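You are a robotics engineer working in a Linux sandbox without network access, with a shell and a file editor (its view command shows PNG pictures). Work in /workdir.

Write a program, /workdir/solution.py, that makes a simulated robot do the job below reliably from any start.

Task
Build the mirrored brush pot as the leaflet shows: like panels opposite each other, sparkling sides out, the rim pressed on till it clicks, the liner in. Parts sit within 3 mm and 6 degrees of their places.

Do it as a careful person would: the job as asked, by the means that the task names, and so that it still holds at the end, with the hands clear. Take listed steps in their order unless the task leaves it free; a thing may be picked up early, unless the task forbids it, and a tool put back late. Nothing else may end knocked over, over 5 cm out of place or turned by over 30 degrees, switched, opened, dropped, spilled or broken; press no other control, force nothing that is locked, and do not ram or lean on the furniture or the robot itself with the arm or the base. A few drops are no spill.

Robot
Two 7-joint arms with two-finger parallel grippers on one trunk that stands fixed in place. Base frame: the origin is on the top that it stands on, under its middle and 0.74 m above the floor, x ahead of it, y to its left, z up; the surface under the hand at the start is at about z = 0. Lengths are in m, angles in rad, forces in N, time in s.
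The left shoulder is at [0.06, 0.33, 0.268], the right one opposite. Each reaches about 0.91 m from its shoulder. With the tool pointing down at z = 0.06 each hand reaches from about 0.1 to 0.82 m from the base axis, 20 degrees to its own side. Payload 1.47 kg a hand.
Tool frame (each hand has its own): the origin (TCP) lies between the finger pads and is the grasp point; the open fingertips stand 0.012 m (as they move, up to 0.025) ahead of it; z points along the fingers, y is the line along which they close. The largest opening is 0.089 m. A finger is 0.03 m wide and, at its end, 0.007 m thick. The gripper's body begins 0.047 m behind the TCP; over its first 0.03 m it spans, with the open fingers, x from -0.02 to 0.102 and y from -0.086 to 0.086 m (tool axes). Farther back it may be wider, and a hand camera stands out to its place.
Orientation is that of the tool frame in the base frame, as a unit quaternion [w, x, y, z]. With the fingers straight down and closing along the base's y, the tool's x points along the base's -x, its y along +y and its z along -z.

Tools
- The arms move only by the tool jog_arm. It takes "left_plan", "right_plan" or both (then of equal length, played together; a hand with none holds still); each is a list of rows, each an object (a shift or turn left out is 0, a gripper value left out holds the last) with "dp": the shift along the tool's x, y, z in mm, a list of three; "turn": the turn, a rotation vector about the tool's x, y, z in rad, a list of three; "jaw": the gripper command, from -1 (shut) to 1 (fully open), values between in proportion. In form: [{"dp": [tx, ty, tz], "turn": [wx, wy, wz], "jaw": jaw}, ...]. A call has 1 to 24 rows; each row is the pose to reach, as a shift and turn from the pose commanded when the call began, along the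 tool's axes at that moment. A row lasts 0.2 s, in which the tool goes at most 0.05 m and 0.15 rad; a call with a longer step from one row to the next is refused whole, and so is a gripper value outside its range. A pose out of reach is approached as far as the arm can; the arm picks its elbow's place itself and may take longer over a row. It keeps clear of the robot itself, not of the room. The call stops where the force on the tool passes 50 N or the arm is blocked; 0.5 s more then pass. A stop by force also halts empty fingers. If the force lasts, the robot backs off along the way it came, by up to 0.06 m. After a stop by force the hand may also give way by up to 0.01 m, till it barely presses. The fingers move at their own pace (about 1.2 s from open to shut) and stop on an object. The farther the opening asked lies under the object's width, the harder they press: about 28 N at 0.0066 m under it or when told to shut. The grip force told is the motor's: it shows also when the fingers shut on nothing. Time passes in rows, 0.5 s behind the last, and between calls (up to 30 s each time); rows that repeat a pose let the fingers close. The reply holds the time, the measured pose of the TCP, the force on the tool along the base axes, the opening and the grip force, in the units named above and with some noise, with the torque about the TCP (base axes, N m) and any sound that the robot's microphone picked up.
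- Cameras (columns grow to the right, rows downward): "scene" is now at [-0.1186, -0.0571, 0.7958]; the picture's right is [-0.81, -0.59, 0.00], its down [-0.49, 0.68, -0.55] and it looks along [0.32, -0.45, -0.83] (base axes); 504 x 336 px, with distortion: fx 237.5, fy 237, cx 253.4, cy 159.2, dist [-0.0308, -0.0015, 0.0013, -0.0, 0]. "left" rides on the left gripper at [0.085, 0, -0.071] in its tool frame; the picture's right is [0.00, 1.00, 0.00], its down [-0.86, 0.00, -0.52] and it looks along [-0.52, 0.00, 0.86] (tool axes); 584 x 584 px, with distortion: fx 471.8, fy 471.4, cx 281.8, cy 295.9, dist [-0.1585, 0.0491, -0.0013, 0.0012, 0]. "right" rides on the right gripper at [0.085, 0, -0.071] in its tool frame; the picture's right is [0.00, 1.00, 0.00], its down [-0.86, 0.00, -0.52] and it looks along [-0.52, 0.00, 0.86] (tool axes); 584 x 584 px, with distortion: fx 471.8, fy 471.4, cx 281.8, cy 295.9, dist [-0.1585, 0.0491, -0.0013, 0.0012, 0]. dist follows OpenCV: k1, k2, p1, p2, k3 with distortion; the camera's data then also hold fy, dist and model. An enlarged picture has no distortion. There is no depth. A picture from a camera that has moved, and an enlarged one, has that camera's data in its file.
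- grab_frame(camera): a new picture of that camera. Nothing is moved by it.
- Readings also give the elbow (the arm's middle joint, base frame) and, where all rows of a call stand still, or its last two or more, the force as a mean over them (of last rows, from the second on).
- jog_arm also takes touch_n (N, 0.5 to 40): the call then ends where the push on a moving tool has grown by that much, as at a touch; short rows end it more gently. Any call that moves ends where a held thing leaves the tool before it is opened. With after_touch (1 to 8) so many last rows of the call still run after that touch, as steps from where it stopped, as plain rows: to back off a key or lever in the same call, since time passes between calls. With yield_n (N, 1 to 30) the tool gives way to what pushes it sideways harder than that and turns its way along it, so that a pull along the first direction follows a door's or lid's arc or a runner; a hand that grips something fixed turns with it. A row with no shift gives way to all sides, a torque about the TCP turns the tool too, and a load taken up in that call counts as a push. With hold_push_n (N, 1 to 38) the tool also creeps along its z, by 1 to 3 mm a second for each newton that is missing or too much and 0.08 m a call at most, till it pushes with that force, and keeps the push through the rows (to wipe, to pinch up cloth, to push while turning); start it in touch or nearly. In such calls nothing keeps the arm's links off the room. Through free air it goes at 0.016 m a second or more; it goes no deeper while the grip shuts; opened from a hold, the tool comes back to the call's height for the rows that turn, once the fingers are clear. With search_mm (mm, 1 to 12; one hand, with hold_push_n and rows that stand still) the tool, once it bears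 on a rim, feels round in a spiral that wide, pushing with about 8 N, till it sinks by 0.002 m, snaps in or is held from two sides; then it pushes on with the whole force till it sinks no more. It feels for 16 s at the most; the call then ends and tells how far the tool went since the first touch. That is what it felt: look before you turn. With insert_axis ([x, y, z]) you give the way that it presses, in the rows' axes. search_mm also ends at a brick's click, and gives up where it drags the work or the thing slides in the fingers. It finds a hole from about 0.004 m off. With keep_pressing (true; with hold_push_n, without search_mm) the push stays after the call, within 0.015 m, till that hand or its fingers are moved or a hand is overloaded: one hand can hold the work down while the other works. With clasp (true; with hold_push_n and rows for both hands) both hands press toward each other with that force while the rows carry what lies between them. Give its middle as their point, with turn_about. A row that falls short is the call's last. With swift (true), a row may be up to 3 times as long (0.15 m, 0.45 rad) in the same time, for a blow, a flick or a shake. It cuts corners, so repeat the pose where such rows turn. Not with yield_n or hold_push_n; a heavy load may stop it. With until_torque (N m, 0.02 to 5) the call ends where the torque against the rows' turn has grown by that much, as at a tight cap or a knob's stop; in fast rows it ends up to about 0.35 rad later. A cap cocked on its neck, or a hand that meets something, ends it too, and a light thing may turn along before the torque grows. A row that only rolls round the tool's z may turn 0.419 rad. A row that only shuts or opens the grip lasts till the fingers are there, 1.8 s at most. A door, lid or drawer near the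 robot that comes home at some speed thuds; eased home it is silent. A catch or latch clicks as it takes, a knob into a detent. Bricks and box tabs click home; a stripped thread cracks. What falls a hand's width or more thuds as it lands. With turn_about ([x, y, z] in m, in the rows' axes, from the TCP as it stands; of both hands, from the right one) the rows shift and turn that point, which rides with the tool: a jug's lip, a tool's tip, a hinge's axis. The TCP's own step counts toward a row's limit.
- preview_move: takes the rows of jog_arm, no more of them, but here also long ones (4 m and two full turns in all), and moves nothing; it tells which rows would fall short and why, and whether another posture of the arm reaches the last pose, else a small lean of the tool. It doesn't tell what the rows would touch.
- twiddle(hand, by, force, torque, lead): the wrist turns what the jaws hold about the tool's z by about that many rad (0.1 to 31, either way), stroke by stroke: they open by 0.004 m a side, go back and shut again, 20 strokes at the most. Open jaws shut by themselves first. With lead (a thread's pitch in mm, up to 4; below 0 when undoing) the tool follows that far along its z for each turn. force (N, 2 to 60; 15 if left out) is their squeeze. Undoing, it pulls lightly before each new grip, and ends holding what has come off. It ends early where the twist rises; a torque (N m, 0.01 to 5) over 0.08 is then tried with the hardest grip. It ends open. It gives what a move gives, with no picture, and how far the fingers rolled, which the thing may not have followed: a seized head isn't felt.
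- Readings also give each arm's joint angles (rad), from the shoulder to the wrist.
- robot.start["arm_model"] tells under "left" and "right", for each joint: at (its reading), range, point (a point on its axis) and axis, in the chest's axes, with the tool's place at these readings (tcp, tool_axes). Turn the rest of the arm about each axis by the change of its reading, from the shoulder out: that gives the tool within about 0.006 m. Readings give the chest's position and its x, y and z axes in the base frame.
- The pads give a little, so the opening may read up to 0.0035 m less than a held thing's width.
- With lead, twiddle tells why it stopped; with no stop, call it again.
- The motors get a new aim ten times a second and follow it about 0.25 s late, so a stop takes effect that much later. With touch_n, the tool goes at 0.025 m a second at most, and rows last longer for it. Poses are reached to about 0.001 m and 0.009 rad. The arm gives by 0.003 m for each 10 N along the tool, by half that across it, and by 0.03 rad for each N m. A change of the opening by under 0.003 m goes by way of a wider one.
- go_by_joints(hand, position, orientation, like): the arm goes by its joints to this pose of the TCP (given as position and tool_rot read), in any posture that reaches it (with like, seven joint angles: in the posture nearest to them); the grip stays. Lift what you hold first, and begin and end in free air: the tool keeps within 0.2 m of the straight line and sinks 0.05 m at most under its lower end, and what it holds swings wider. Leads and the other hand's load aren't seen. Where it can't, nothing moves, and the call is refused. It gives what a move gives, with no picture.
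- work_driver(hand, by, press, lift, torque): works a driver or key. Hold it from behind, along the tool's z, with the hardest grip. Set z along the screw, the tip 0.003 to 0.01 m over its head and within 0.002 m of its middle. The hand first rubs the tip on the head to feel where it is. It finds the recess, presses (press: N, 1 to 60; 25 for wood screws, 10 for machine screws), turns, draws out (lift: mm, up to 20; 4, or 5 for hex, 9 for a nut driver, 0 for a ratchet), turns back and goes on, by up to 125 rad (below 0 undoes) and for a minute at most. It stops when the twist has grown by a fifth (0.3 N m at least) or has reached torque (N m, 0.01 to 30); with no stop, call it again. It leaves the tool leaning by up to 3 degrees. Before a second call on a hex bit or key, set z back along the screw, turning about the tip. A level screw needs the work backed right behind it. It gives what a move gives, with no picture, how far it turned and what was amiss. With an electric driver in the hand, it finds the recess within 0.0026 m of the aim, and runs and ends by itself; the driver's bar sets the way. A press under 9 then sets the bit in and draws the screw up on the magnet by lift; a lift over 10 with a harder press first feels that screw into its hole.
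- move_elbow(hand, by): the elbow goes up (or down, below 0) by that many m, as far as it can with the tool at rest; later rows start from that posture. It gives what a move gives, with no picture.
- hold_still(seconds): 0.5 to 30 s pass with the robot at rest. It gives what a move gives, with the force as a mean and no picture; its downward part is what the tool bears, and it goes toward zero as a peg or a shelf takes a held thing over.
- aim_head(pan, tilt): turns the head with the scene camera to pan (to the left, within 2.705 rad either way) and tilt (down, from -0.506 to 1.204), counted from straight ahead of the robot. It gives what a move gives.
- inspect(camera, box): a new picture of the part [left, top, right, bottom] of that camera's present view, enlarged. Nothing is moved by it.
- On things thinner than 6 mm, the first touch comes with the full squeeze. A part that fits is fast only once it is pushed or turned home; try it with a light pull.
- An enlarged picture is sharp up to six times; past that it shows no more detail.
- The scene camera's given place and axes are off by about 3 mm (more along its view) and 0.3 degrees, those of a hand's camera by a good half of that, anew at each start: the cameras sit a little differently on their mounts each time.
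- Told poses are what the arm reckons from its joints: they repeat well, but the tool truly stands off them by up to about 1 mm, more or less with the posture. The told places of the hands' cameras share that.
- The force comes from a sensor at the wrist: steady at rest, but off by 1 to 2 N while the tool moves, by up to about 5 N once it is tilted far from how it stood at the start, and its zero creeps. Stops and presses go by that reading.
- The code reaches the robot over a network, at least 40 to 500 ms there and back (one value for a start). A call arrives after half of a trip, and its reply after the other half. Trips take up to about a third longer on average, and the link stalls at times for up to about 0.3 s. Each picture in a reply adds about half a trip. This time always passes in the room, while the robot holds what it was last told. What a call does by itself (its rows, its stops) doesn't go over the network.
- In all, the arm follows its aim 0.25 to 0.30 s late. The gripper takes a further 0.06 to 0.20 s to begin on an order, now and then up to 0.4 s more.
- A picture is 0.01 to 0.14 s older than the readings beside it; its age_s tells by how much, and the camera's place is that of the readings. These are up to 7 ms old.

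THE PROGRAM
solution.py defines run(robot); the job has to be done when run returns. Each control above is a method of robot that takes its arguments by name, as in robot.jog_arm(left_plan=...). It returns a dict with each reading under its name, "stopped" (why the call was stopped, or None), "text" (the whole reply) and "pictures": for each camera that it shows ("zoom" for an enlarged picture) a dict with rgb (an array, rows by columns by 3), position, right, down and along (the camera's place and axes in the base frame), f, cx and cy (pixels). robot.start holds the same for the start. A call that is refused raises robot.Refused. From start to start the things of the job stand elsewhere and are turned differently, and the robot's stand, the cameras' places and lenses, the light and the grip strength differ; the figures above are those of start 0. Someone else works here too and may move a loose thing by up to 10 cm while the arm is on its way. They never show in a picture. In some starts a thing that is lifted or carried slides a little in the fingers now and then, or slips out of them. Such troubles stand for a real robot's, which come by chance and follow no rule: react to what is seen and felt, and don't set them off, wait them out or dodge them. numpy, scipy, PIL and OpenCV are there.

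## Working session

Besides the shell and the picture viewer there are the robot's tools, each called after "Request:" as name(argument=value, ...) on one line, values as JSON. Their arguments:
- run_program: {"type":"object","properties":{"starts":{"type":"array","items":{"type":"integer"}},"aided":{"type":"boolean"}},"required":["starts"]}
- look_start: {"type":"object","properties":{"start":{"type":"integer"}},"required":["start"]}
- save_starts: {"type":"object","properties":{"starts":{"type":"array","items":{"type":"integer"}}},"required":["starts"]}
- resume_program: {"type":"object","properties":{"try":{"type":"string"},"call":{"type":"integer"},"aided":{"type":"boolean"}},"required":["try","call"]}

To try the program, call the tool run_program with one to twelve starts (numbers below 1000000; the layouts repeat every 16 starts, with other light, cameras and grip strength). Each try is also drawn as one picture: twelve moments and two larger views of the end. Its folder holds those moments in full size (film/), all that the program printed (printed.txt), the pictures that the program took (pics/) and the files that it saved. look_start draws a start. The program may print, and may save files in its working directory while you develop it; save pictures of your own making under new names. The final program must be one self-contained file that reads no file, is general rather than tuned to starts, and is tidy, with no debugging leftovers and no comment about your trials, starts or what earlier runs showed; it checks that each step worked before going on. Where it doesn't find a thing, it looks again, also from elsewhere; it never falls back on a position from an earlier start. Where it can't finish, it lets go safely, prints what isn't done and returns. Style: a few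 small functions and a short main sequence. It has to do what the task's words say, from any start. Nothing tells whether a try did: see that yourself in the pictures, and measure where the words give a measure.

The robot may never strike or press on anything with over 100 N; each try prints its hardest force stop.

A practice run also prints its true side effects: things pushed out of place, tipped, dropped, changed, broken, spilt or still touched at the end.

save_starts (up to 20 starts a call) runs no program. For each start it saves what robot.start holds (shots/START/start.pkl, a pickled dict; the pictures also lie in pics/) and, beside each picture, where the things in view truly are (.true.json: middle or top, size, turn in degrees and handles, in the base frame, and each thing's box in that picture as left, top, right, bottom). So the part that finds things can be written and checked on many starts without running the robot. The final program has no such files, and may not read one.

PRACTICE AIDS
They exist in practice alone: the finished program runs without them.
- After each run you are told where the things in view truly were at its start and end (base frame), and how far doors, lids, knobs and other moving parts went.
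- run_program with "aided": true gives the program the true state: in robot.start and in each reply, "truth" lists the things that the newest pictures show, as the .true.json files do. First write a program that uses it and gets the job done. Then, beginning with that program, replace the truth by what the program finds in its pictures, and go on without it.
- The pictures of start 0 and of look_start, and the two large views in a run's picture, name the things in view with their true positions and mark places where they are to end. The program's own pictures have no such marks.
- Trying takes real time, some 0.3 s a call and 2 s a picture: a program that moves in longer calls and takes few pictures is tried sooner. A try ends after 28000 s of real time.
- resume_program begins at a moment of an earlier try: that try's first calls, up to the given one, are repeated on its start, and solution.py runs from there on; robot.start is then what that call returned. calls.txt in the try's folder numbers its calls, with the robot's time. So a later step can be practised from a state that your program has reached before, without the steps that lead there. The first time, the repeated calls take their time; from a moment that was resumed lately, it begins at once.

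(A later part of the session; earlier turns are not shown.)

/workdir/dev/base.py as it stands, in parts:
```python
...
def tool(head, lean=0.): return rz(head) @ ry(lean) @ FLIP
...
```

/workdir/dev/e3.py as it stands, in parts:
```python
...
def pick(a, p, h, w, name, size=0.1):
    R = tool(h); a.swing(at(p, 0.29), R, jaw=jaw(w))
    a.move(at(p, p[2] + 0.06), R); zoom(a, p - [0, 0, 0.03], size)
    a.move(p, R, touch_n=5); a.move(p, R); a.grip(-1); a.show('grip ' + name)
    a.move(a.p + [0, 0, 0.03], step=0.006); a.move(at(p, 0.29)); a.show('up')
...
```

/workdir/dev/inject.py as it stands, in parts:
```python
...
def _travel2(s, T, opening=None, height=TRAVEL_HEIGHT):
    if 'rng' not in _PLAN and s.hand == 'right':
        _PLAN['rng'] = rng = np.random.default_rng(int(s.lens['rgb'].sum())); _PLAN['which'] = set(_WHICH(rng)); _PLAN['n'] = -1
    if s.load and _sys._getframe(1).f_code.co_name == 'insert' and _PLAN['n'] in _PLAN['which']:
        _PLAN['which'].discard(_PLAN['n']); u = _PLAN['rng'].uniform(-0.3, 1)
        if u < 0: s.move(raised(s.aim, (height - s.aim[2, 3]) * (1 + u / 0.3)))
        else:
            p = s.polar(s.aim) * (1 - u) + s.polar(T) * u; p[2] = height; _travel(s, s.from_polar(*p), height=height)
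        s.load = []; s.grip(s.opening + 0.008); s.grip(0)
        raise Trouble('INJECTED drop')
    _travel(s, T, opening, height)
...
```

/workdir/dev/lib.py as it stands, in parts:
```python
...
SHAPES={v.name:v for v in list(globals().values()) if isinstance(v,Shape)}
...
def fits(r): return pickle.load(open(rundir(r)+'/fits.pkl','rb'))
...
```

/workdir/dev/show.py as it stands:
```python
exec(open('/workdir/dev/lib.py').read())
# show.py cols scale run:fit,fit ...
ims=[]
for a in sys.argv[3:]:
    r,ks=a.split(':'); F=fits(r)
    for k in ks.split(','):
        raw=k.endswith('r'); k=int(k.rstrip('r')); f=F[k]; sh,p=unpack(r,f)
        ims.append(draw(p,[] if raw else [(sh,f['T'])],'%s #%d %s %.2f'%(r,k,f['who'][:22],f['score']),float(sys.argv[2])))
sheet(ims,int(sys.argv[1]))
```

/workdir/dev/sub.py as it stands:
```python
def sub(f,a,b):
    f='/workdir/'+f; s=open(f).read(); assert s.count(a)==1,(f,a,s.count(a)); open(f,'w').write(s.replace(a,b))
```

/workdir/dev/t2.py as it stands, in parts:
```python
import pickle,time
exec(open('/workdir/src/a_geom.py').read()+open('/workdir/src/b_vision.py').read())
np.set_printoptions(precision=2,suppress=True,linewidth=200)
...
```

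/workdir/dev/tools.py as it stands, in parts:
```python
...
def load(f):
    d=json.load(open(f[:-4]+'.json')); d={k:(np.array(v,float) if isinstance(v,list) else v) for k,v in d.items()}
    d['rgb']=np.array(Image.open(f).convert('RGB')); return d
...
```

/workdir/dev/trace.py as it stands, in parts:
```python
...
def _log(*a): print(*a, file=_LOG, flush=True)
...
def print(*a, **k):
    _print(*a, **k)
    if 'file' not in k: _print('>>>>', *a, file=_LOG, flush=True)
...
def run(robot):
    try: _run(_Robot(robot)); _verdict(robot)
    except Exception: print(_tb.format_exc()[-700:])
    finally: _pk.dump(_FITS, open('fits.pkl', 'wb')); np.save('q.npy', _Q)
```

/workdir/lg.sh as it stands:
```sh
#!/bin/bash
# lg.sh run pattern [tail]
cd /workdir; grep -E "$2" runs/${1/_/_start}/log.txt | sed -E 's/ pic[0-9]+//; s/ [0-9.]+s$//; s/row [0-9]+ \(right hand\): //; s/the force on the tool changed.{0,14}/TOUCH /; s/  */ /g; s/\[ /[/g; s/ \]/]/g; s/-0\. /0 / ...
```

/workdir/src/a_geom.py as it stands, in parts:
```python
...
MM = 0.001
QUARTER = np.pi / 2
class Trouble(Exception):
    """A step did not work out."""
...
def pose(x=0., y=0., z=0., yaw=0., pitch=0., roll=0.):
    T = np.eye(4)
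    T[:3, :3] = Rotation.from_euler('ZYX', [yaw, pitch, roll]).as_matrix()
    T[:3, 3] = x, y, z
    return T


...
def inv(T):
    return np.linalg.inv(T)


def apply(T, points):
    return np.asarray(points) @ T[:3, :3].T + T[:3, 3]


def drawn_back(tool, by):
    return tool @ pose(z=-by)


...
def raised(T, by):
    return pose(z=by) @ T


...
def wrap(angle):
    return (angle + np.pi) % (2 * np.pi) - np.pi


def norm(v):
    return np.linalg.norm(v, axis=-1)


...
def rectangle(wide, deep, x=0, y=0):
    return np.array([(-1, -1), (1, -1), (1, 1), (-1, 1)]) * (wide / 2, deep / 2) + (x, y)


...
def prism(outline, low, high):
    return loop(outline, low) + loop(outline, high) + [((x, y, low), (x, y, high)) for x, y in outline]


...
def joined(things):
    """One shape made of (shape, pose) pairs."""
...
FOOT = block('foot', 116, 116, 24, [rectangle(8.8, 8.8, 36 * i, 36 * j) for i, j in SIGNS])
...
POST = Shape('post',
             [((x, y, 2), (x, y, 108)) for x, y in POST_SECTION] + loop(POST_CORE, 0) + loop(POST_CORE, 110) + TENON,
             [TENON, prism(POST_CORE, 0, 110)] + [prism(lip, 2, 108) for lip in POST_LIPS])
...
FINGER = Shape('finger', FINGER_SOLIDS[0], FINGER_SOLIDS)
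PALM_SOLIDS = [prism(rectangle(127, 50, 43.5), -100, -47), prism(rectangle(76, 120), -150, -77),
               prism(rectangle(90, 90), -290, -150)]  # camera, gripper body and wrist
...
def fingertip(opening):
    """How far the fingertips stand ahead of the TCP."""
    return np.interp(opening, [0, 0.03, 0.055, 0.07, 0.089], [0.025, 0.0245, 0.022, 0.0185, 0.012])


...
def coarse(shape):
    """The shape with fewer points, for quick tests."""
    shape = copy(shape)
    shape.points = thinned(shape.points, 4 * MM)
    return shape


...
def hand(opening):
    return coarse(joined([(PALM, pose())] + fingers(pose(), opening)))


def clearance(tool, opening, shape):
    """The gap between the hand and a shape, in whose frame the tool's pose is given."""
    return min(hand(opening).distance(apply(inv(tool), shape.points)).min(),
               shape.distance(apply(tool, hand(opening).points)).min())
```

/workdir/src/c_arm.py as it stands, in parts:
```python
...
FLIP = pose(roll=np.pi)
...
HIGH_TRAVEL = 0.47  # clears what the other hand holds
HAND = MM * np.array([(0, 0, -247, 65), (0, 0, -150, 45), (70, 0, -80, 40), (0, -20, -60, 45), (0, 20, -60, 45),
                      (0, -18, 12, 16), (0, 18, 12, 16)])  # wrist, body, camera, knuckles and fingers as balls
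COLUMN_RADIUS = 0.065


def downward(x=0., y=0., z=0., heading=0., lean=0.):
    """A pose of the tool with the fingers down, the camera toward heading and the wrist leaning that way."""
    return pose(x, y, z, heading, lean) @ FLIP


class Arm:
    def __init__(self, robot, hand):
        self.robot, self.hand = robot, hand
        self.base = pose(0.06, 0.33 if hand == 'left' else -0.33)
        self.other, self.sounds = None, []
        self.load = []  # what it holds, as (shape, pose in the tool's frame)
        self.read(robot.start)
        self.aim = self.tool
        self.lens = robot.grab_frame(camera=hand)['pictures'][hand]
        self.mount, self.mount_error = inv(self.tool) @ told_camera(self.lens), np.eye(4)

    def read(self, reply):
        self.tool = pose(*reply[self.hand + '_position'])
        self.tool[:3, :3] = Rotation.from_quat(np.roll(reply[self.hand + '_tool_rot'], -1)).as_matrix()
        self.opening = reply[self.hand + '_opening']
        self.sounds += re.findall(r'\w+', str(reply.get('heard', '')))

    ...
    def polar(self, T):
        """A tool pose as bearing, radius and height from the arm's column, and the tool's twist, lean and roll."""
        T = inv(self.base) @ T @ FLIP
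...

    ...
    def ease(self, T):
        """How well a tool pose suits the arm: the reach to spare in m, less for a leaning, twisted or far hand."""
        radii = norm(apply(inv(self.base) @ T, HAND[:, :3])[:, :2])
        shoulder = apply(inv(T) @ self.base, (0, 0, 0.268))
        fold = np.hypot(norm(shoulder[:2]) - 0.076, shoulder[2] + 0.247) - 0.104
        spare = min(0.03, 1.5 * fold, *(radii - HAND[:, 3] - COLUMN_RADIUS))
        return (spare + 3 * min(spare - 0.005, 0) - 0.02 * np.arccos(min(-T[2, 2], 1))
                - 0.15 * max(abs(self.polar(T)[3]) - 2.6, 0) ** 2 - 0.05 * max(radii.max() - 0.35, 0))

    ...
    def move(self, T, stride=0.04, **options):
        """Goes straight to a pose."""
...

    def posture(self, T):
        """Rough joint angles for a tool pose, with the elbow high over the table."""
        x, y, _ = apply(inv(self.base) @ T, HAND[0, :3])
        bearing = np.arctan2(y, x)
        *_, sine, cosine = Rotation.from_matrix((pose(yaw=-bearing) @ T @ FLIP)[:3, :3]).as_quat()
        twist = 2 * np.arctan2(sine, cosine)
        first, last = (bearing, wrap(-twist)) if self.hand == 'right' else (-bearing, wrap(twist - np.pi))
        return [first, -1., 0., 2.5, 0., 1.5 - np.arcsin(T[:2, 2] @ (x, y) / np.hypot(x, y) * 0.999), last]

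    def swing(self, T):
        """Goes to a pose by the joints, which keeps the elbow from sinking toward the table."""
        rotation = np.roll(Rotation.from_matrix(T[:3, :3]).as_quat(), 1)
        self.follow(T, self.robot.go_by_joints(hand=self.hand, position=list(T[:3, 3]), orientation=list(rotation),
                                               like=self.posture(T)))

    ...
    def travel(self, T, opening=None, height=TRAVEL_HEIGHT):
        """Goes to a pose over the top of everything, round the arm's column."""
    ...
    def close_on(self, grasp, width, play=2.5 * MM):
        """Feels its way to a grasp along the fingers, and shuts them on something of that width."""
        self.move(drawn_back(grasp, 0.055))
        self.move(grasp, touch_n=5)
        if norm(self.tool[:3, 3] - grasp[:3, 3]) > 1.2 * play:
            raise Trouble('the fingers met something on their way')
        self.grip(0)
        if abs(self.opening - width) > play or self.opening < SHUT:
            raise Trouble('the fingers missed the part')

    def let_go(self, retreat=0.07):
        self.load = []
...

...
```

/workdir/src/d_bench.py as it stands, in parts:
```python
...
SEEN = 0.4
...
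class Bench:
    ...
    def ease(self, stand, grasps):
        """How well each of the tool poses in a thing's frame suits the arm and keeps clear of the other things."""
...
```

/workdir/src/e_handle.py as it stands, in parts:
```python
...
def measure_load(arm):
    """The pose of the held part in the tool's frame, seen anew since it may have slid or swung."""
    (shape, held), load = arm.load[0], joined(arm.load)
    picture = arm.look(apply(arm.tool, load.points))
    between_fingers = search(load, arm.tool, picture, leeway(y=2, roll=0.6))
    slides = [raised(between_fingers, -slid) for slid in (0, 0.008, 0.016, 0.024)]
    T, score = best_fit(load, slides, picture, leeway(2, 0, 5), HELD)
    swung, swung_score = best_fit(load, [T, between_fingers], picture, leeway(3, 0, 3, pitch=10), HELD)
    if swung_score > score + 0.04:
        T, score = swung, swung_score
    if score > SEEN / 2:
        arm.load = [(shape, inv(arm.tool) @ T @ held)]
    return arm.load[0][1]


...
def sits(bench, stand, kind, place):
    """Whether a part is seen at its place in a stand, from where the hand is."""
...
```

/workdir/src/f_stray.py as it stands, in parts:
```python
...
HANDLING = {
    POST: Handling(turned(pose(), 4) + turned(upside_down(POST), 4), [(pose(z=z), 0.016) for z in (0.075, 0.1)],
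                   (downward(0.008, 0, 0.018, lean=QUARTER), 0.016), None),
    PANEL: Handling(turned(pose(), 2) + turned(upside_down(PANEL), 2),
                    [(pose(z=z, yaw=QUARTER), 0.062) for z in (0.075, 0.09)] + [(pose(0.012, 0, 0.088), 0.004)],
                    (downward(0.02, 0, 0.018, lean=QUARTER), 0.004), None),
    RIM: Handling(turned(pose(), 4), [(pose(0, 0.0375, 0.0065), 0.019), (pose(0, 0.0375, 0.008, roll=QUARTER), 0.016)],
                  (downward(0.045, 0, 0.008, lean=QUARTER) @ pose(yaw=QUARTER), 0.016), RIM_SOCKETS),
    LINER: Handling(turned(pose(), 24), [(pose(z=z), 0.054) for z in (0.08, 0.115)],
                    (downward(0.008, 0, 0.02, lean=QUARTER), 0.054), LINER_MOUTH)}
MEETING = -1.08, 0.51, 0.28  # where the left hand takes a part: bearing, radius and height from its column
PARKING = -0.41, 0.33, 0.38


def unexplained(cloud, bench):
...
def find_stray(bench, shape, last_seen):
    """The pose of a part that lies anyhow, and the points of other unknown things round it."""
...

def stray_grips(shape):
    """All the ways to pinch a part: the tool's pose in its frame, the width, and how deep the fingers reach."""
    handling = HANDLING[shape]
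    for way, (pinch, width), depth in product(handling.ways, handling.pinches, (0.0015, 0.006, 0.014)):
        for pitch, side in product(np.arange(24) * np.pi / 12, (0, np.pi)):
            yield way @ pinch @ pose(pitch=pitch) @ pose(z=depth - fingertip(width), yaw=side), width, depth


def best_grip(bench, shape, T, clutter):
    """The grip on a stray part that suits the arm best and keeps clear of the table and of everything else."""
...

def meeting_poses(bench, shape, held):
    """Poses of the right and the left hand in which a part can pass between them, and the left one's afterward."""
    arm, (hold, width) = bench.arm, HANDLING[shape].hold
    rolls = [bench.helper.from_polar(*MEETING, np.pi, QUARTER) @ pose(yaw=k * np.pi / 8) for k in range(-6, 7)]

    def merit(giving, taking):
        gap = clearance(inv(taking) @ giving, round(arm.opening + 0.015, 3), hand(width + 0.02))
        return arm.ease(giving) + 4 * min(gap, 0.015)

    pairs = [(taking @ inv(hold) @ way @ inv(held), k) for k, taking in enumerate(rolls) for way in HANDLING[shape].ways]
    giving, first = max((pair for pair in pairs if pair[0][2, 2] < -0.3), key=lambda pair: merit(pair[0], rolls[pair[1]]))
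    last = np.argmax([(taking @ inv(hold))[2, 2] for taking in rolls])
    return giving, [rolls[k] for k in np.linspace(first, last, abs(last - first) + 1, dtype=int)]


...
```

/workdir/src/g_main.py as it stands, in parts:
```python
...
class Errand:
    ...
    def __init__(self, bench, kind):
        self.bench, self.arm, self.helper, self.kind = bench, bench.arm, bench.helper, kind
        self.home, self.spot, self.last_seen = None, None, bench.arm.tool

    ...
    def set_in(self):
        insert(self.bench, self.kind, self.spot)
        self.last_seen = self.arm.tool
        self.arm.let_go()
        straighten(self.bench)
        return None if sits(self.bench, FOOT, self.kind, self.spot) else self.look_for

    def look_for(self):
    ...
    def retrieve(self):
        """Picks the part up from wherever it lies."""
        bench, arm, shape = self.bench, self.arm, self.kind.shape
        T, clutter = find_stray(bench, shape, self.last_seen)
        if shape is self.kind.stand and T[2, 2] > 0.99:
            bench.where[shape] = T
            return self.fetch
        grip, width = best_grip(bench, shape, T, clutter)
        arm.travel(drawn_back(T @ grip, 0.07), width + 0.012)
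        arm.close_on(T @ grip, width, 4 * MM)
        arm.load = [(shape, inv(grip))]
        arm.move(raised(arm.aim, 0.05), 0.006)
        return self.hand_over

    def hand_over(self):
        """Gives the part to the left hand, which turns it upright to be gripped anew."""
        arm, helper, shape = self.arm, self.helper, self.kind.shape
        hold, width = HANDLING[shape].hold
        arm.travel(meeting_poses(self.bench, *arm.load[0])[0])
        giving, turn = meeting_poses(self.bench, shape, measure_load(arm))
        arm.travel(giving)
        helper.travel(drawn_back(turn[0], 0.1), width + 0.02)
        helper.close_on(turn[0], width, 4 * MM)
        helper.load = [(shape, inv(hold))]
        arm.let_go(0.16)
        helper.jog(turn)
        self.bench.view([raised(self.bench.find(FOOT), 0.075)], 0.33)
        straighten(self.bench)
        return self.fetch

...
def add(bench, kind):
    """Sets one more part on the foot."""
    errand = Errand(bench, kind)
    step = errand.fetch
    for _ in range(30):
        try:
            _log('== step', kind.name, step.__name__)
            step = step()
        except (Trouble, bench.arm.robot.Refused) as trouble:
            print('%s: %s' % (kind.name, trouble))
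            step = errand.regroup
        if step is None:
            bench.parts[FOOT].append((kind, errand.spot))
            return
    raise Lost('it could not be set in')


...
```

```bash
cd /workdir; ./lg.sh 025_48 '.' 2000 | grep -A75 -m1 INJECTED | grep -v 'look_round\|<travel' | head -60
```

```text
>>>> post: INJECTED drop
== step post regroup
148 t229 regroup<add [188.4 -367.1 322.2] F [-0.2 -0.2 0.5] o0.0 g18 e453 q7 -0.55 
149 t232 LEFT regroup<add [362.6 198.7 379.9] F [-0.2 -0.6 0.1] o88.9 g0 e463 q7 0.83 
150 t233 grip<let_go [188.4 -367.1 322.1] F [0 -0.1 0.5] o14.8 g0 e453 q7 -0.55 
151 t234 move<let_go [201 -364 392] F [-0.1 0 0.7] o14.8 g0 e484 q7 -0.53 
== step post look_for
 fit#53 locate<sits foot 0.78 [0.5 -1.1 0.2 0 0 0.1] ERR [0.7 -0.8 0.7] yaw -0.2 tilt 0/0.1
 fit#54 locate<sits foot 0.70 [0.3 -1.1 0.7 0 0 0.1] ERR [0.6 -1 1.2] yaw -0.2 tilt 0/0.1
 fit#55 sits<sits_after_all post 0.07 [0.4 0.2 4.3 -1.4 0.1 0.2] ERR [-64.7 -27.8 5.4] yaw 90.0 tilt 0/1.3
 fit#56 locate<sits foot 0.51 [-0.2 0.7 -1.4 0 0 -0.1] ERR [0.1 -0.4 -0.1] yaw -0.3 tilt 0/0.1
 fit#57 locate<sits foot 0.72 [0.3 0.7 -0.1 0 0 -0.1] ERR [0.5 -0.3 1.2] yaw -0.2 tilt 0/0.1
 fit#58 sits<sits_after_all post 0.04 [-0.1 0 1.2 0.4 0 0.1] ERR [-26.7 66.8 2.3] yaw -90.2 tilt 0/0.4
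 fit#59 locate<sits post block 0.89 [0.2 0 0.6 0 0 0.1] ERR [0.1 0.2 0.3] yaw 0.0 tilt 0/0.1
 fit#60 sits<sits_after_all post 0.13 [0 0.4 6.4 -0.4 0 -0.2] ERR [-1.4 69.1 6.8] yaw -25.1 tilt 0/0.3
 fit#61 locate<sits post block 0.90 [0.6 0.2 -0.2 0 0 -0] ERR [0 0.8 0.2] yaw 0.0 tilt 0/0.1
 fit#62 sits<sits_after_all post 0.06 [-0.5 0 0.6 0.1 -0.2 0.2] ERR [-0.9 70.4 0.7] yaw -24.8 tilt 0/0.2
== step post retrieve
 fit#63 fit_anyhow<find_stray post 0.71 [-2 0.2 -0.5 -0.2 -2.2 138.1] ERR [-2.6 -0.8 1.4] yaw 179.8 tilt 90/91.9
 fit#64 fit_anyhow<find_stray post 0.46 [-2.7 -2.2 0 -0.3 1.8 137.1] ERR [22.8 2.9 3.7] yaw -167.4 tilt 90/92.3
 fit#65 fit_anyhow<find_stray post 0.48 [-0.6 0.4 0 -0.9 -1.9 38.6] ERR [-24.8 -4.6 2.1] yaw -0.4 tilt 90/89.9
 fit#66 fit_anyhow<find_stray post 0.79 [-1.1 3.2 -2.4 0.6 -0.9 96.3] ERR [0 -1.4 -0.9] yaw 115.3 tilt 90/90.9
203 t347 move<close_on [353 -351.2 88.1] F [-0.7 -0.4 2] o28.1 g0 e534 q7 -0.09 
204 t350 move<close_on [314.3 -355.6 48.5] F [-0.6 -0.1 2] o28.1 g0 e535 q7 -0.09 
205 t351 grip<close_on [314.4 -355.8 48.6] F [-0.8 -0.4 2] o16.1 g25 e536 q7 -0.09 
206 t354 move<retrieve [314.4 -355.3 98.6] F [-0.2 -0.2 1.4] o16.1 g26 e550 q7 -0.10 
== step post hand_over
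 fit#67 measure_load<hand_over post 0.25 [-0.7 0 -1 0 0 -0] ERR [1.4 -2.8 -0.6] yaw 89.4 tilt 46/135.0 SLID [-0.6 -3.1 -1.5]
 fit#68 measure_load<hand_over post 0.27 [0.9 0 -1 0 1.2 -0] ERR [3.2 -1.9 -0.2] yaw 89.5 tilt 46/136.1 SLID [0.1 -3.1 -0.6]
216 t370 LEFT move<close_on [274.9 -71.7 281.9] F [-1 -1.2 0.2] o35.6 g0 e271 q7 -0.82 
217 t371 LEFT move<close_on [279 -79.8 281.8] F [-1.4 -1 0.3] o35.6 g0 e282 q7 -0.78 left hand out of reach=row 1 (row 1: joint 5 at its end (1 is at the shoulder); short by 0.018 m and 0.017 rad)
>>>> post: the fingers met something on their way
== step post regroup
218 t373 regroup<add [354.9 -97.6 359.8] F [-0.1 0 -0.6] o16.1 g26 e557 q7 0.00 
219 t375 LEFT regroup<add [278.9 -79.8 281.8] F [-1.2 -1.2 0.3] o35.6 g0 e282 q7 -0.78 
```

```bash
cd /workdir && cat > dev/t15.py <<'EOF'
import pickle,numpy as np
from scipy.spatial.transform import Rotation as R
from scipy.optimize import least_squares
np.set_printoptions(precision=2,suppress=True)
m=pickle.load(open('/workdir/shots/0/start.pkl','rb'))['arm_model']['left']
def fk(q):
    T=np.eye(4)
    for a,p,q0,qi in zip(m['axis'],m['point'],m['at'],q):
        M=np.eye(4); M[:3,:3]=R.from_rotvec(np.array(a)*(qi-q0)).as_matrix(); M[:3,3]=p-M[:3,:3]@p; T=T@M
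    return T[:3,:3]@m['tcp']+T[:3,3]+(0,0,.268), T[:3,:3]@np.array(m['tool_axes']).T
for r,z,lean in [(r,z,np.pi/2) for r in(.4,.45,.5,.55,.6,.65,.7) for z in(.28,.47)]+[(.3,.32,0),(.33,.38,0)]:
    def res(x):
        p,A=fk([0,x[0],0,x[1],0,x[2],0]); return [p[0]-.06-r,p[2]-z,A[0,2]-np.sin(lean),A[2,2]+np.cos(lean)]
    s=least_squares(res,[-.5,2.3,1.5-lean]); print(r,z,s.x,'%.1e'%s.cost)
print(m['range'])
EOF
python3 dev/t15.py; ./lg.sh 025_60 '.' 2000 | grep -A275 -m1 'post retrieve' | grep -v 'look_round\|<travel\|sits\|regroup\|let_go' | head -24
```

```text
0.4 0.28 [ 0.15  3.05 -1.63] 3.1e-17
0.4 0.47 [-0.83  2.94 -0.54] 6.2e-17
0.45 0.28 [ 0.21  2.89 -1.53] 2.4e-17
0.45 0.47 [-0.57  2.8  -0.66] 3.9e-17
0.5 0.28 [ 0.29  2.73 -1.45] 1.8e-17
0.5 0.47 [-0.37  2.65 -0.72] 2.6e-17
0.55 0.28 [ 0.37  2.56 -1.36] 1.4e-17
0.55 0.47 [-0.19  2.49 -0.73] 1.8e-17
0.6 0.28 [ 0.46  2.38 -1.27] 1.0e-17
0.6 0.47 [-0.03  2.32 -0.72] 1.2e-17
0.65 0.28 [ 0.55  2.19 -1.17] 1.2e-17
0.65 0.47 [ 0.13  2.13 -0.69] 8.3e-18
0.7 0.28 [ 0.66  1.98 -1.07] 6.6e-18
0.7 0.47 [ 0.28  1.93 -0.64] 2.0e-16
0.3 0.32 [-0.61  2.32  1.43] 1.7e-16
0.33 0.38 [-0.48  2.06  1.56] 6.6e-16
[[-3.05433, 3.05433], [-2.02458, 2.05949], [-3.05433, 3.05433], [-0.05236, 3.15905], [-3.05433, 3.05433], [-1.65806, 3.10669], [-3.05433, 3.05433]]
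== step post retrieve
 fit#36 fit_anyhow<find_stray post 0.77 [-0.4 -0.9 -0.1 0.5 -1 12.9] ERR [4.6 -1 -0.4] yaw -68.1 tilt 103/77.1
 fit#37 fit_anyhow<find_stray post 0.65 [-0.3 0.1 0 1.2 -1 11.6] ERR [-15.2 4.9 -6.4] yaw -68.8 tilt 103/74.4
 fit#38 fit_anyhow<find_stray post 0.43 [0.6 0.8 0 -0.5 0.7 -97.4] ERR [19.9 202 -74.2] yaw -80.7 tilt 0/91.3
 fit#39 fit_anyhow<find_stray post 0.69 [-1.6 -1.6 -3 0.1 0.2 -3.2] ERR [2.6 1.4 -2.4] yaw -81.7 tilt 103/76.9
138 t273 move<close_on [224.7 -308.4 104.3] F [-0.1 0 -0.2] o27.7 g0 e521 q7 -2.83 
139 t275 move<close_on [218.9 -305.8 81.7] F [-0.2 -0.4 1.5] o27.7 g0 e526 q7 -2.84 TOUCH 
>>>> post: the fingers met something on their way
== step post look_for
== step post retrieve
 fit#50 fit_anyhow<find_stray post 0.53 [3.9 0.2 -0.3 1.3 5.9 160.5] ERR [-11.3 1.4 -2.3] yaw -4.2 tilt 103/106.7
 fit#51 fit_anyhow<find_stray post 0.68 [0.1 0.4 -0.1 0.1 0.4 -90.6] ERR [10.2 -2.9 -0.7] yaw 0.9 tilt 103/102.9
 fit#52 fit_anyhow<find_stray post 0.52 [-0.8 0 0 0 -0.6 1.1] ERR [30.2 -10.2 4.9] yaw -126.5 tilt 103/80.0
 fit#53 fit_anyhow<find_stray post 0.61 [-2 0.4 7.6 0.4 0.2 5] ERR [3.5 1 -2.2] yaw -0.0 tilt 103/103.3
196 t406 move<close_on [225.9 -306.7 104.4] F [-0.4 -0.3 -0.1] o28.3 g0 e522 q7 -2.79 
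197 t408 move<close_on [219.7 -304.7 81.2] F [-0.3 -0.1 0.4] o28.3 g0 e528 q7 -2.80 TOUCH 
>>>> post: the fingers met something on their way
== step post look_for
== step post retrieve
 fit#64 fit_anyhow<find_stray post 0.58 [2 1.2 -0.4 2.8 4.2 158] ERR [-10.4 0.7 -2.8] yaw -5.8 tilt 103/107.8
 fit#65 fit_anyhow<find_stray post 0.65 [-2.3 0 -0.2 4.8 0.7 58.9] ERR [11.2 -3.3 0.7] yaw -69.3 tilt 103/77.9
 fit#66 fit_anyhow<find_stray post 0.39 [2.4 -2.1 0 0.6 -1.3 146] ERR [29.4 -10.5 15] yaw -1.8 tilt 103/100.3
 fit#67 fit_anyhow<find_stray post 0.73 [-1.6 -1.2 -8.7 0.7 1.1 -3.8] ERR [3.7 1.1 -1.5] yaw -86.5 tilt 103/76.8
254 t539 move<close_on [226.3 -307.5 104.6] F [-0.1 0.1 -0.8] o28.3 g0 e523 q7 -2.80 
```

```bash
cd /workdir && cat > dev/t16.py <<'EOF'
exec(open('/workdir/dev/lib.py').read())
import types
r,k=sys.argv[1].split(':'); f=fits(r)[int(k)]; shape=SHAPES[f['shape'][0][0]]; T=f['T']
arm=Arm.__new__(Arm); arm.base=pose(.06,-.33)
things=[(SHAPES[n],M) for n,M in f['in_view'] if n not in('finger','palm')]
bench=types.SimpleNamespace(arm=arm,things=lambda:things)
t0=time.time(); grip,width=best_grip(bench,shape,T,np.zeros((0,3))); tool=T@grip
print(time.time()-t0,arm.polar(tool),tool[:3,3],'ease',arm.ease(tool),[(s.name,round(1000*clearance(inv(M)@tool,width+.012,s))) for s,M in things])
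print([(d,round(1000*clearance(drawn_back(tool,d),width+.012,joined(things)))) for d in (0,.01,.02,.03,.04)])
EOF
python3 dev/t16.py 025_60:39; python3 dev/show.py 2 1 025_60:36,39
```

```text
3.0070862770080566 [ 0.18  0.15  0.05  2.69 -0.29 -0.03] [ 0.21 -0.3   0.05] ease 0.0007375328327307669 [('foot', 39), ('post', 65), ('panel block', 155), ('panel', 180), ('panel', 128), ('panel', 157), ('panel', 209), ('post block', -2), ('post', 8), ('post', 3), ('rim', 50), ('liner', 67)]
[(0, -2), (0.01, 4), (0.02, 3), (0.03, 4), (0.04, 8)]
```

View /tmp/v.png

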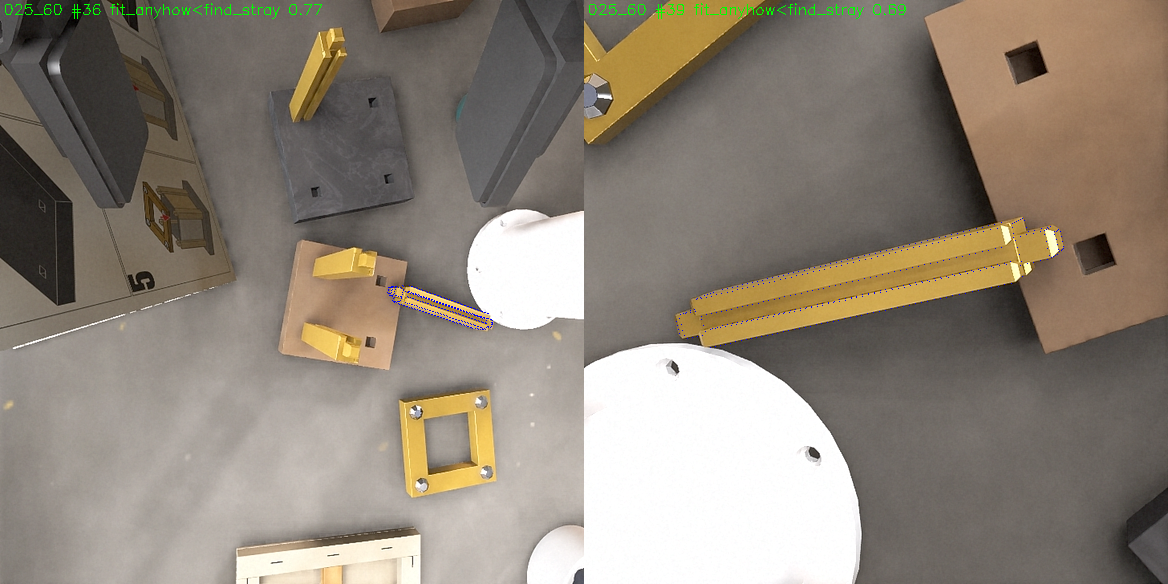

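```bash
cd /workdir && cat > /tmp/p.py <<'EOF'
exec(open('/workdir/dev/sub.py').read())
A='src/a_geom.py'; C='src/c_arm.py'; E='src/e_handle.py'; F='src/f_stray.py'; G='src/g_main.py'; D='src/d_bench.py'
sub(A,'prism(rectangle(76, 120), -150, -77)','prism(rectangle(90, 130), -150, -75)')
s=open(C).read(); i=s.index('    def posture('); j=s.index('    def swing(')
s=s[:i]+'''    def posture(self, T):
        """Rough joint angles for a tool pose, with the elbow high over the table."""
        x, y, z = apply(inv(self.base) @ T, HAND[0, :3])
        bearing, pointing = np.arctan2(y, x), np.arcsin(T[:2, 2] @ (x, y) / np.hypot(x, y) * 0.999)
        out, up = np.hypot(x, y) - WRIST_OFFSET * np.cos(pointing), z - WRIST_OFFSET * np.sin(pointing) - SHOULDER_HEIGHT
        reach = np.clip(np.hypot(out, up), 0.06, 0.64)
        shoulder = np.arctan2(out, up) - angle_between(UPPER_ARM, reach, FOREARM) - 0.177
        elbow = np.pi - angle_between(UPPER_ARM, FOREARM, reach) + 0.4
        *_, sine, cosine = Rotation.from_matrix((pose(yaw=-bearing) @ T @ FLIP)[:3, :3]).as_quat()
        twist = 2 * np.arctan2(sine, cosine)
        first, last = (bearing, wrap(-twist)) if self.hand == 'right' else (-bearing, wrap(twist - np.pi))
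        return [first, shoulder, 0., elbow, 0., np.pi - shoulder - elbow - pointing, last]

'''+s[j:]
open(C,'w').write(s)
sub(C,'COLUMN_RADIUS = 0.065\n','''COLUMN_RADIUS, SHOULDER_HEIGHT, UPPER_ARM, FOREARM, WRIST_OFFSET = 0.065, 0.268, 0.298, 0.351, 0.076


def angle_between(a, b, opposite):
    """The angle between two sides of a triangle."""
    return np.arccos((a * a + b * b - opposite * opposite) / (2 * a * b))
''')
sub(C,'(0, 0, 0.268))','(0, 0, SHOULDER_HEIGHT))')
sub(C,'np.hypot(norm(shoulder[:2]) - 0.076, shoulder[2] + 0.247)','np.hypot(norm(shoulder[:2]) - WRIST_OFFSET, shoulder[2] - HAND[0, 2])')
sub(E,'if score > SEEN / 2:','if score > 0.75 * SEEN:')
sub(F,"[(pose(z=z), 0.016) for z in (0.075, 0.1)]","[(pose(z=z), 0.016) for z in (0.07, 0.09, 0.11)]")
sub(F,"(pose(0, 0.0375, 0.008, roll=QUARTER), 0.016)","(pose(0, 0.0375, 0.0065, roll=QUARTER), 0.013)")
sub(F,"(downward(0.045, 0, 0.008, lean=QUARTER) @ pose(yaw=QUARTER), 0.016)","(downward(0.045, 0, 0.0065, lean=QUARTER) @ pose(yaw=QUARTER), 0.013)")
sub(F,"MEETING = -1.08, 0.51, 0.28","MEETING = -1.065, 0.54, 0.3")
s=open(F).read(); i=s.index('def stray_grips('); j=s.index('def meeting_poses(')
s=s[:i]+'''Pick = namedtuple('Pick', 'tool grip width firmness')


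def picks(shape, T):
    """The ways to pinch a part from above. A post may be taken askew, since it rolls flat between the pads."""
    ways, pinches = HANDLING[shape][:2]
    skews = (0, 0.4, -0.4) if shape is POST else (0,)
    for way, (pinch, width), skew, pitch in product(ways, pinches, skews, np.arange(24) * np.pi / 12):
        lying, aimed = T @ pose(yaw=skew), way @ pinch @ pose(pitch=pitch)
        if (lying @ aimed)[2, 2] < -0.65:
            for depth, side in product((0.0015, 0.006, 0.014), (0, np.pi)):
                grip = aimed @ pose(z=depth - fingertip(width), yaw=side)
                yield Pick(lying @ grip, grip, width, depth - 0.03 * abs(skew) - 0.15 * norm(pinch[:3, 3] - shape.middle))


def best_pick(bench, shape, T, clutter, tried):
    """The untried pick that suits the arm best and keeps clear of the table and of everything else."""
    around = coarse(joined(bench.things()))
    around.points = np.vstack([around.points, clutter[clutter[:, 2] > 3 * MM]])
    floor = min(apply(T, shape.points)[:, 2].min(), 0) - MM

    def merit(pick):
        opening = pick.width + PICK_SPARE
        gap = min(clearance(pick.tool, opening, around), clearance(pick.grip, opening, shape) + 2 * MM, 5 * MM)
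        lowest = min(apply(pick.tool, hand(width).points)[:, 2].min() for width in (pick.width, opening))
        repeats = sum(np.allclose(pick.tool[:3, :3], tool[:3, :3], atol=0.15) for tool in tried)
        return bench.arm.ease(pick.tool) + pick.firmness + 8 * gap - 40 * max(floor - lowest, 0) - 0.04 * repeats

    _log('picks', [(round(merit(p), 3), round(bench.arm.ease(p.tool), 3), round(1000 * clearance(p.tool, p.width + PICK_SPARE, around)), p.width, bench.arm.polar(p.tool).round(2).tolist()) for p in [max(picks(shape, T), key=merit)]])
    return max(picks(shape, T), key=merit)


'''+s[j:]
open(F,'w').write(s)
sub(F,"PARKING = -0.41, 0.33, 0.38\n","PARKING = -0.41, 0.33, 0.38\nPICK_SPARE = 0.012\n")
sub(G,'''        grip, width = best_grip(bench, shape, T, clutter)
        arm.travel(drawn_back(T @ grip, 0.07), width + 0.012)
        arm.close_on(T @ grip, width, 4 * MM)
        arm.load = [(shape, inv(grip))]
''','''        pick = best_pick(bench, shape, T, clutter, self.tried)
        self.tried.append(pick.tool)
        arm.travel(drawn_back(pick.tool, 0.16), pick.width + PICK_SPARE)
        arm.move(drawn_back(pick.tool, 0.055), touch_n=5)
        arm.close_on(pick.tool, pick.width, 4 * MM)
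        arm.load = [(shape, inv(pick.grip))]
''')
sub(G,'''        arm.move(drawn_back(pick.tool, 0.055), touch_n=5)
''','')
sub(C,'''        self.move(drawn_back(grasp, 0.055))
''','''        self.move(drawn_back(grasp, norm(grasp[:3, 3] - self.aim[:3, 3]) - 0.015))
''')
sub(G,'''        arm.move(raised(arm.aim, 0.05), 0.006)
        return self.hand_over''','''        arm.move(raised(drawn_back(arm.aim, 0.02), 0.02), 0.006)
        return self.hand_over''')
sub(G,'''        T, clutter = find_stray(bench, shape, self.last_seen)
''','''        self.spot = None
        T, clutter = find_stray(bench, shape, bench.last_seen.get(shape, arm.tool))
        bench.last_seen[shape] = T
''')
sub(G,"self.home, self.spot, self.last_seen = None, None, bench.arm.tool","self.home, self.spot, self.tried = None, None, []")
sub(G,'''        self.last_seen = self.arm.tool
        self.arm.let_go()''','''        self.arm.let_go()''')
sub(G,'''        self.last_seen = self.arm.tool
        for arm''','''        for arm''')
sub(G,"bench.last_seen.get(shape, arm.tool))\n        bench.last_seen[shape] = T\n","arm.lost_at)\n")
sub(G,'''        return None if sits(self.bench, FOOT, self.kind, self.spot) else self.look_for
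''','''        if not sits(self.bench, FOOT, self.kind, self.spot):
            self.arm.lost_at = self.arm.tool
            return self.look_for
''')
sub(C,'''            self.load = []
            raise Trouble('it slipped''','''            self.load, self.lost_at, self.other.lost_at = [], self.tool, self.tool
            raise Trouble('it slipped''')
sub(C,"        self.aim = self.tool\n        self.lens","        self.aim = self.lost_at = self.tool\n        self.lens")
sub(G,'''        helper.travel(drawn_back(turn[0], 0.1), width + 0.02)
''','''        helper.travel(raised(drawn_back(turn[0], 0.09), HIGH_TRAVEL - MEETING[2]), width + 0.02)
        helper.swing(drawn_back(turn[0], 0.09))
''')
sub('dev/inject.py',"s.load = []; s.grip","s.load = []; s.lost_at = s.tool; s.grip")
sub('dev/trace.py',"except Exception: print(_tb.format_exc()[-700:])","except Lost as e: print('LOST', e)\n    except Exception: print(_tb.format_exc()[-700:])")
sub(G,'range(30)','range(16)')
EOF
python3 /tmp/p.py; ./mk.sh dev/trace.py dev/inject.py;  ./lg.sh 025_49 '.' 2000 | grep -B3 -m2 'no way'
```

```text
1327 solution.py
 fit#66 fit_anyhow<find_stray post 0.67 [-0.5 1 0.9 0.2 -0.2 -0.7] ERR [0.7 -1.5 7.1] yaw 90.8 tilt 12/167.7
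205 t462 move<travel [198.8 -147.3 320.3] F [-0.1 -0.1 -0.5] o88.8 g0 e499 q7 -1.66 
206 t464 move<travel [229.3 -106.7 320.4] F [-0.1 -0.3 -0.4] o88.8 g0 e527 q7 -1.64 
>>>> post: it found no way there; nothing moved
--
 fit#80 fit_anyhow<find_stray post 0.72 [-0.4 -1.2 2.1 0.2 0.3 90.2] ERR [0.4 -0.8 2.8] yaw 91.4 tilt 12/167.7
257 t604 move<travel [197.1 -146 319.8] F [0.3 -0.5 -0.6] o88.8 g0 e498 q7 -1.67 
258 t606 move<travel [227.2 -106.2 319.7] F [0.2 -0.4 -0.4] o88.8 g0 e526 q7 -1.63 
>>>> post: it found no way there; nothing moved
```

Request:
run_program(starts=[48,49,60], aided=true)

```text
start 48: the program ran to its end; ended at 1287 s after 817 calls; force stops 0; side effects: pot panel0 is still touched; picture: runs/026_start48/film.png
truly, at the start (base frame, m): stone pot foot middle [0.213, -0.393, 0.012], turned 106.0 degrees; grooved post middle [0.194, -0.213, 0.079], turned 177.0 degrees; crushed mirror panel middle [0.289, -0.536, 0.064], turned -107.0 degrees; grooved post middle [0.191, -0.271, 0.079], turned 177.0 degrees; glitter panel middle [0.259, -0.625, 0.064], turned -107.0 degrees; grooved post middle [0.252, -0.216, 0.079], turned 177.0 degrees; crushed mirror panel middle [0.339, -0.551, 0.064], turned -107.0 degrees; grooved post middle [0.249, -0.274, 0.079], turned 177.0 degrees; glitter panel middle [0.308, -0.64, 0.064], turned -107.0 degrees; teal pot liner middle [0.113, -0.635, 0.068], turned -17.0 degrees; square pot rim middle [0.082, -0.177, 0.009], turned -176.0 degrees; braced canvas middle [0.27, 0.045, 0.008], turned 0.0 degrees; panel block middle [0.299, -0.588, 0.017], turned -107.0 degrees; short frame moulding middle [0.275, 0.167, 0.011], turned -180.0 degrees; post block middle [0.221, -0.244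, 0.012], turned -93.0 degrees; brush pot leaflet middle [0.545, -0.362, 0.133], turned -91.0 degrees
truly, at the end (base frame, m): stone pot foot middle [0.23, -0.39, 0.012], turned 112.0 degrees; grooved post middle [0.277, -0.411, 0.079], turned 112.0 degrees; crushed mirror panel middle [0.354, -0.503, 0.07], turned -110.0 degrees; grooved post middle [0.21, -0.437, 0.079], turned 21.0 degrees; glitter panel middle [0.258, -0.625, 0.064], turned -107.0 degrees; grooved post middle [0.183, -0.37, 0.079], turned 21.0 degrees; crushed mirror panel middle [0.244, -0.424, 0.078], turned 21.0 degrees; grooved post middle [0.25, -0.344, 0.079], turned -159.0 degrees; glitter panel middle [0.308, -0.64, 0.064], turned -107.0 degrees; teal pot liner middle [0.113, -0.635, 0.068], turned -17.0 degrees; square pot rim middle [0.082, -0.177, 0.009], turned -176.0 degrees; panel block middle [0.298, -0.588, 0.017], turned -107.0 degrees; brush pot leaflet middle [0.545, -0.362, 0.133], turned -91.0 degrees; post block middle [0.221, -0.244, 0.012], turned -93.0 degrees; short frame moulding middle [0.275, 0.167, 0.011], turned -180.0 degrees; short frame moulding middle [0.275, 0.245, 0.011], turned -180.0 degrees
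post: INJECTED drop
post: it found no way there; nothing moved
mirror panel: INJECTED drop
mirror panel: the fingers met something on their way
)
    ~~~^^^^^^^^^^^^^
  File "solution.py", line 1326, in add
    _PLAN['n'] += 1; _add(bench, kind)
                     ~~~~^^^^^^^^^^^^^
  File "solution.py", line 1204, in add
    step = step()
  File "solution.py", line 1167, in hand_over
    arm.travel(meeting_poses(self.bench, *arm.load[0])[0])
               ~~~~~~~~~~~~~^^^^^^^^^^^^^^^^^^^^^^^^^^
  File "solution.py", line 1089, in meeting_poses
    giving, first = max((pair for pair in pairs if pair[0][2, 2] < -0.3), key=lambda pair: merit(pair[0], rolls[pair[1]]))
                    ~~~^^^^^^^^^^^^^^^^^^^^^^^^^^^^^^^^^^^^^^^^^^^^^^^^^^^^^^^^^^^^^^^^^^^^^^^^^^^^^^^^^^^^^^^^^^^^^^^^^^^
ValueError: max() iterable argument is empty

start 49: the program ran to its end; ended at 1194 s after 621 calls; force stops 1, the hardest at 50 N; side effects: none; picture: runs/026_start49/film.png
truly, at the start (base frame, m): stone pot foot middle [0.206, -0.226, 0.012], turned -87.0 degrees; grooved post middle [0.116, -0.051, 0.079], turned -178.0 degrees; crushed mirror panel middle [0.226, -0.379, 0.064], turned -62.0 degrees; grooved post middle [0.118, -0.109, 0.079], turned -178.0 degrees; glitter panel middle [0.268, -0.463, 0.064], turned -62.0 degrees; grooved post middle [0.174, -0.049, 0.079], turned -178.0 degrees; crushed mirror panel middle [0.272, -0.354, 0.064], turned -62.0 degrees; grooved post middle [0.176, -0.107, 0.079], turned -178.0 degrees; glitter panel middle [0.314, -0.438, 0.064], turned -62.0 degrees; teal pot liner middle [0.134, -0.455, 0.068], turned 61.0 degrees; square pot rim middle [0.36, -0.019, 0.009], turned -113.0 degrees; brush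 pot leaflet middle [0.525, -0.368, 0.133], turned -96.0 degrees; braced canvas middle [0.27, 0.195, 0.008], turned 0.0 degrees; post block middle [0.146, -0.079, 0.012], turned -88.0 degrees; panel block middle [0.27, -0.409, 0.017], turned -62.0 degrees
truly, at the end (base frame, m): stone pot foot middle [0.206, -0.226, 0.012], turned -87.0 degrees; grooved post middle [0.172, -0.264, 0.079], turned 2.0 degrees; crushed mirror panel middle [0.21, -0.384, 0.064], turned -60.0 degrees; grooved post middle [0.24, -0.189, 0.079], turned -177.0 degrees; glitter panel middle [0.261, -0.465, 0.064], turned -60.0 degrees; grooved post middle [0.244, -0.261, 0.079], turned 92.0 degrees; crushed mirror panel middle [0.234, -0.372, 0.076], turned -60.0 degrees; grooved post middle [0.168, -0.192, 0.079], turned 3.0 degrees; glitter panel middle [0.306, -0.439, 0.064], turned -60.0 degrees; teal pot liner middle [0.134, -0.455, 0.068], turned 61.0 degrees; square pot rim middle [0.36, -0.019, 0.009], turned -113.0 degrees; panel block middle [0.26, -0.412, 0.017], turned -60.0 degrees; brush pot leaflet middle [0.525, -0.368, 0.133], turned -96.0 degrees; post block middle [0.146, -0.079, 0.012], turned -88.0 degrees; braced canvas middle [0.27, 0.195, 0.008], turned 0.0 degrees
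post: INJECTED drop
post: it found no way there; nothing moved
post: it found no way there; nothing moved
solution.py:628: UserWarning: Gimbal lock detected. Setting third angle to zero since it is not possible to uniquely determine all angles.
  self.move(self.stretched(self.aim))
post: it found no way there; nothing moved
post: it found no way there; nothing moved
post: it found no way there; nothing moved
post: it found no way there; nothing moved
solution.py:629: UserWarning: Gimbal lock detected. Setting third angle to zero since it is not possible to uniquely determine all angles.
  self.swing(self.stretched(aloft))
mirror panel: INJECTED drop
mirror panel: stopped in row 3 (right hand): the force on the tool passed its limit at 50 N (the readings are from after the stop); the commanded pose is now the measured one
mirror panel: the fingers met something on their way
mirror panel: the fingers met something on their way
mirror panel: the fingers met something on their way
mirror panel: the fingers met something on their way
mirror panel: the fingers met something on their way
LOST it could not be set in

start 60: the program ran to its end; ended at 398 s after 234 calls; force stops 0; side effects: pot post1 is still touched; picture: runs/026_start60/film.png
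truly, at the start (base frame, m): stone pot foot middle [0.262, -0.439, 0.012], turned -77.0 degrees; grooved post middle [0.237, -0.259, 0.079], turned 170.0 degrees; crushed mirror panel middle [0.166, -0.624, 0.064], turned -73.0 degrees; grooved post middle [0.227, -0.316, 0.079], turned 170.0 degrees; glitter panel middle [0.191, -0.715, 0.064], turned -73.0 degrees; grooved post middle [0.294, -0.269, 0.079], turned 170.0 degrees; crushed mirror panel middle [0.215, -0.608, 0.064], turned -73.0 degrees; grooved post middle [0.284, -0.326, 0.079], turned 170.0 degrees; glitter panel middle [0.24, -0.699, 0.064], turned -73.0 degrees; teal pot liner middle [0.111, -0.488, 0.068], turned -170.0 degrees; square pot rim middle [0.147, -0.155, 0.009], turned -85.0 degrees; braced canvas middle [0.27, -0.005, 0.008], turned 0.0 degrees; panel block middle [0.203, -0.662, 0.017], turned -73.0 degrees; short frame moulding middle [0.275, 0.116, 0.011], turned 180.0 degrees; post block middle [0.26, -0.293, 0.012], turned -100.0 degrees; short frame moulding middle [0.275, 0.194, 0.011], turned 180.0 degrees
truly, at the end (base frame, m): stone pot foot middle [0.262, -0.439, 0.012], turned -77.0 degrees; grooved post middle [0.306, -0.467, 0.079], turned 103.0 degrees; grooved post middle [0.325, -0.148, 0.336], turned -146.0 degrees; glitter panel middle [0.191, -0.715, 0.064], turned -73.0 degrees; grooved post middle [0.307, -0.272, 0.079], turned 170.0 degrees; crushed mirror panel middle [0.215, -0.608, 0.064], turned -73.0 degrees; grooved post middle [0.284, -0.326, 0.079], turned 170.0 degrees; glitter panel middle [0.24, -0.699, 0.064], turned -73.0 degrees; square pot rim middle [0.147, -0.155, 0.009], turned -85.0 degrees; post block middle [0.26, -0.293,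 0.012], turned -100.0 degrees; braced canvas middle [0.27, -0.005, 0.008], turned 0.0 degrees
post: INJECTED drop
post: it found no way there; nothing moved
post: it found no way there; nothing moved
post: it found no way there; nothing moved
post: it found no way there; nothing moved
post: it found no way there; nothing moved
post: it found no way there; nothing moved
post: it found no way there; nothing moved
post: it found no way there; nothing moved
post: it found no way there; nothing moved
post: it found no way there; nothing moved
LOST it could not be set in
```

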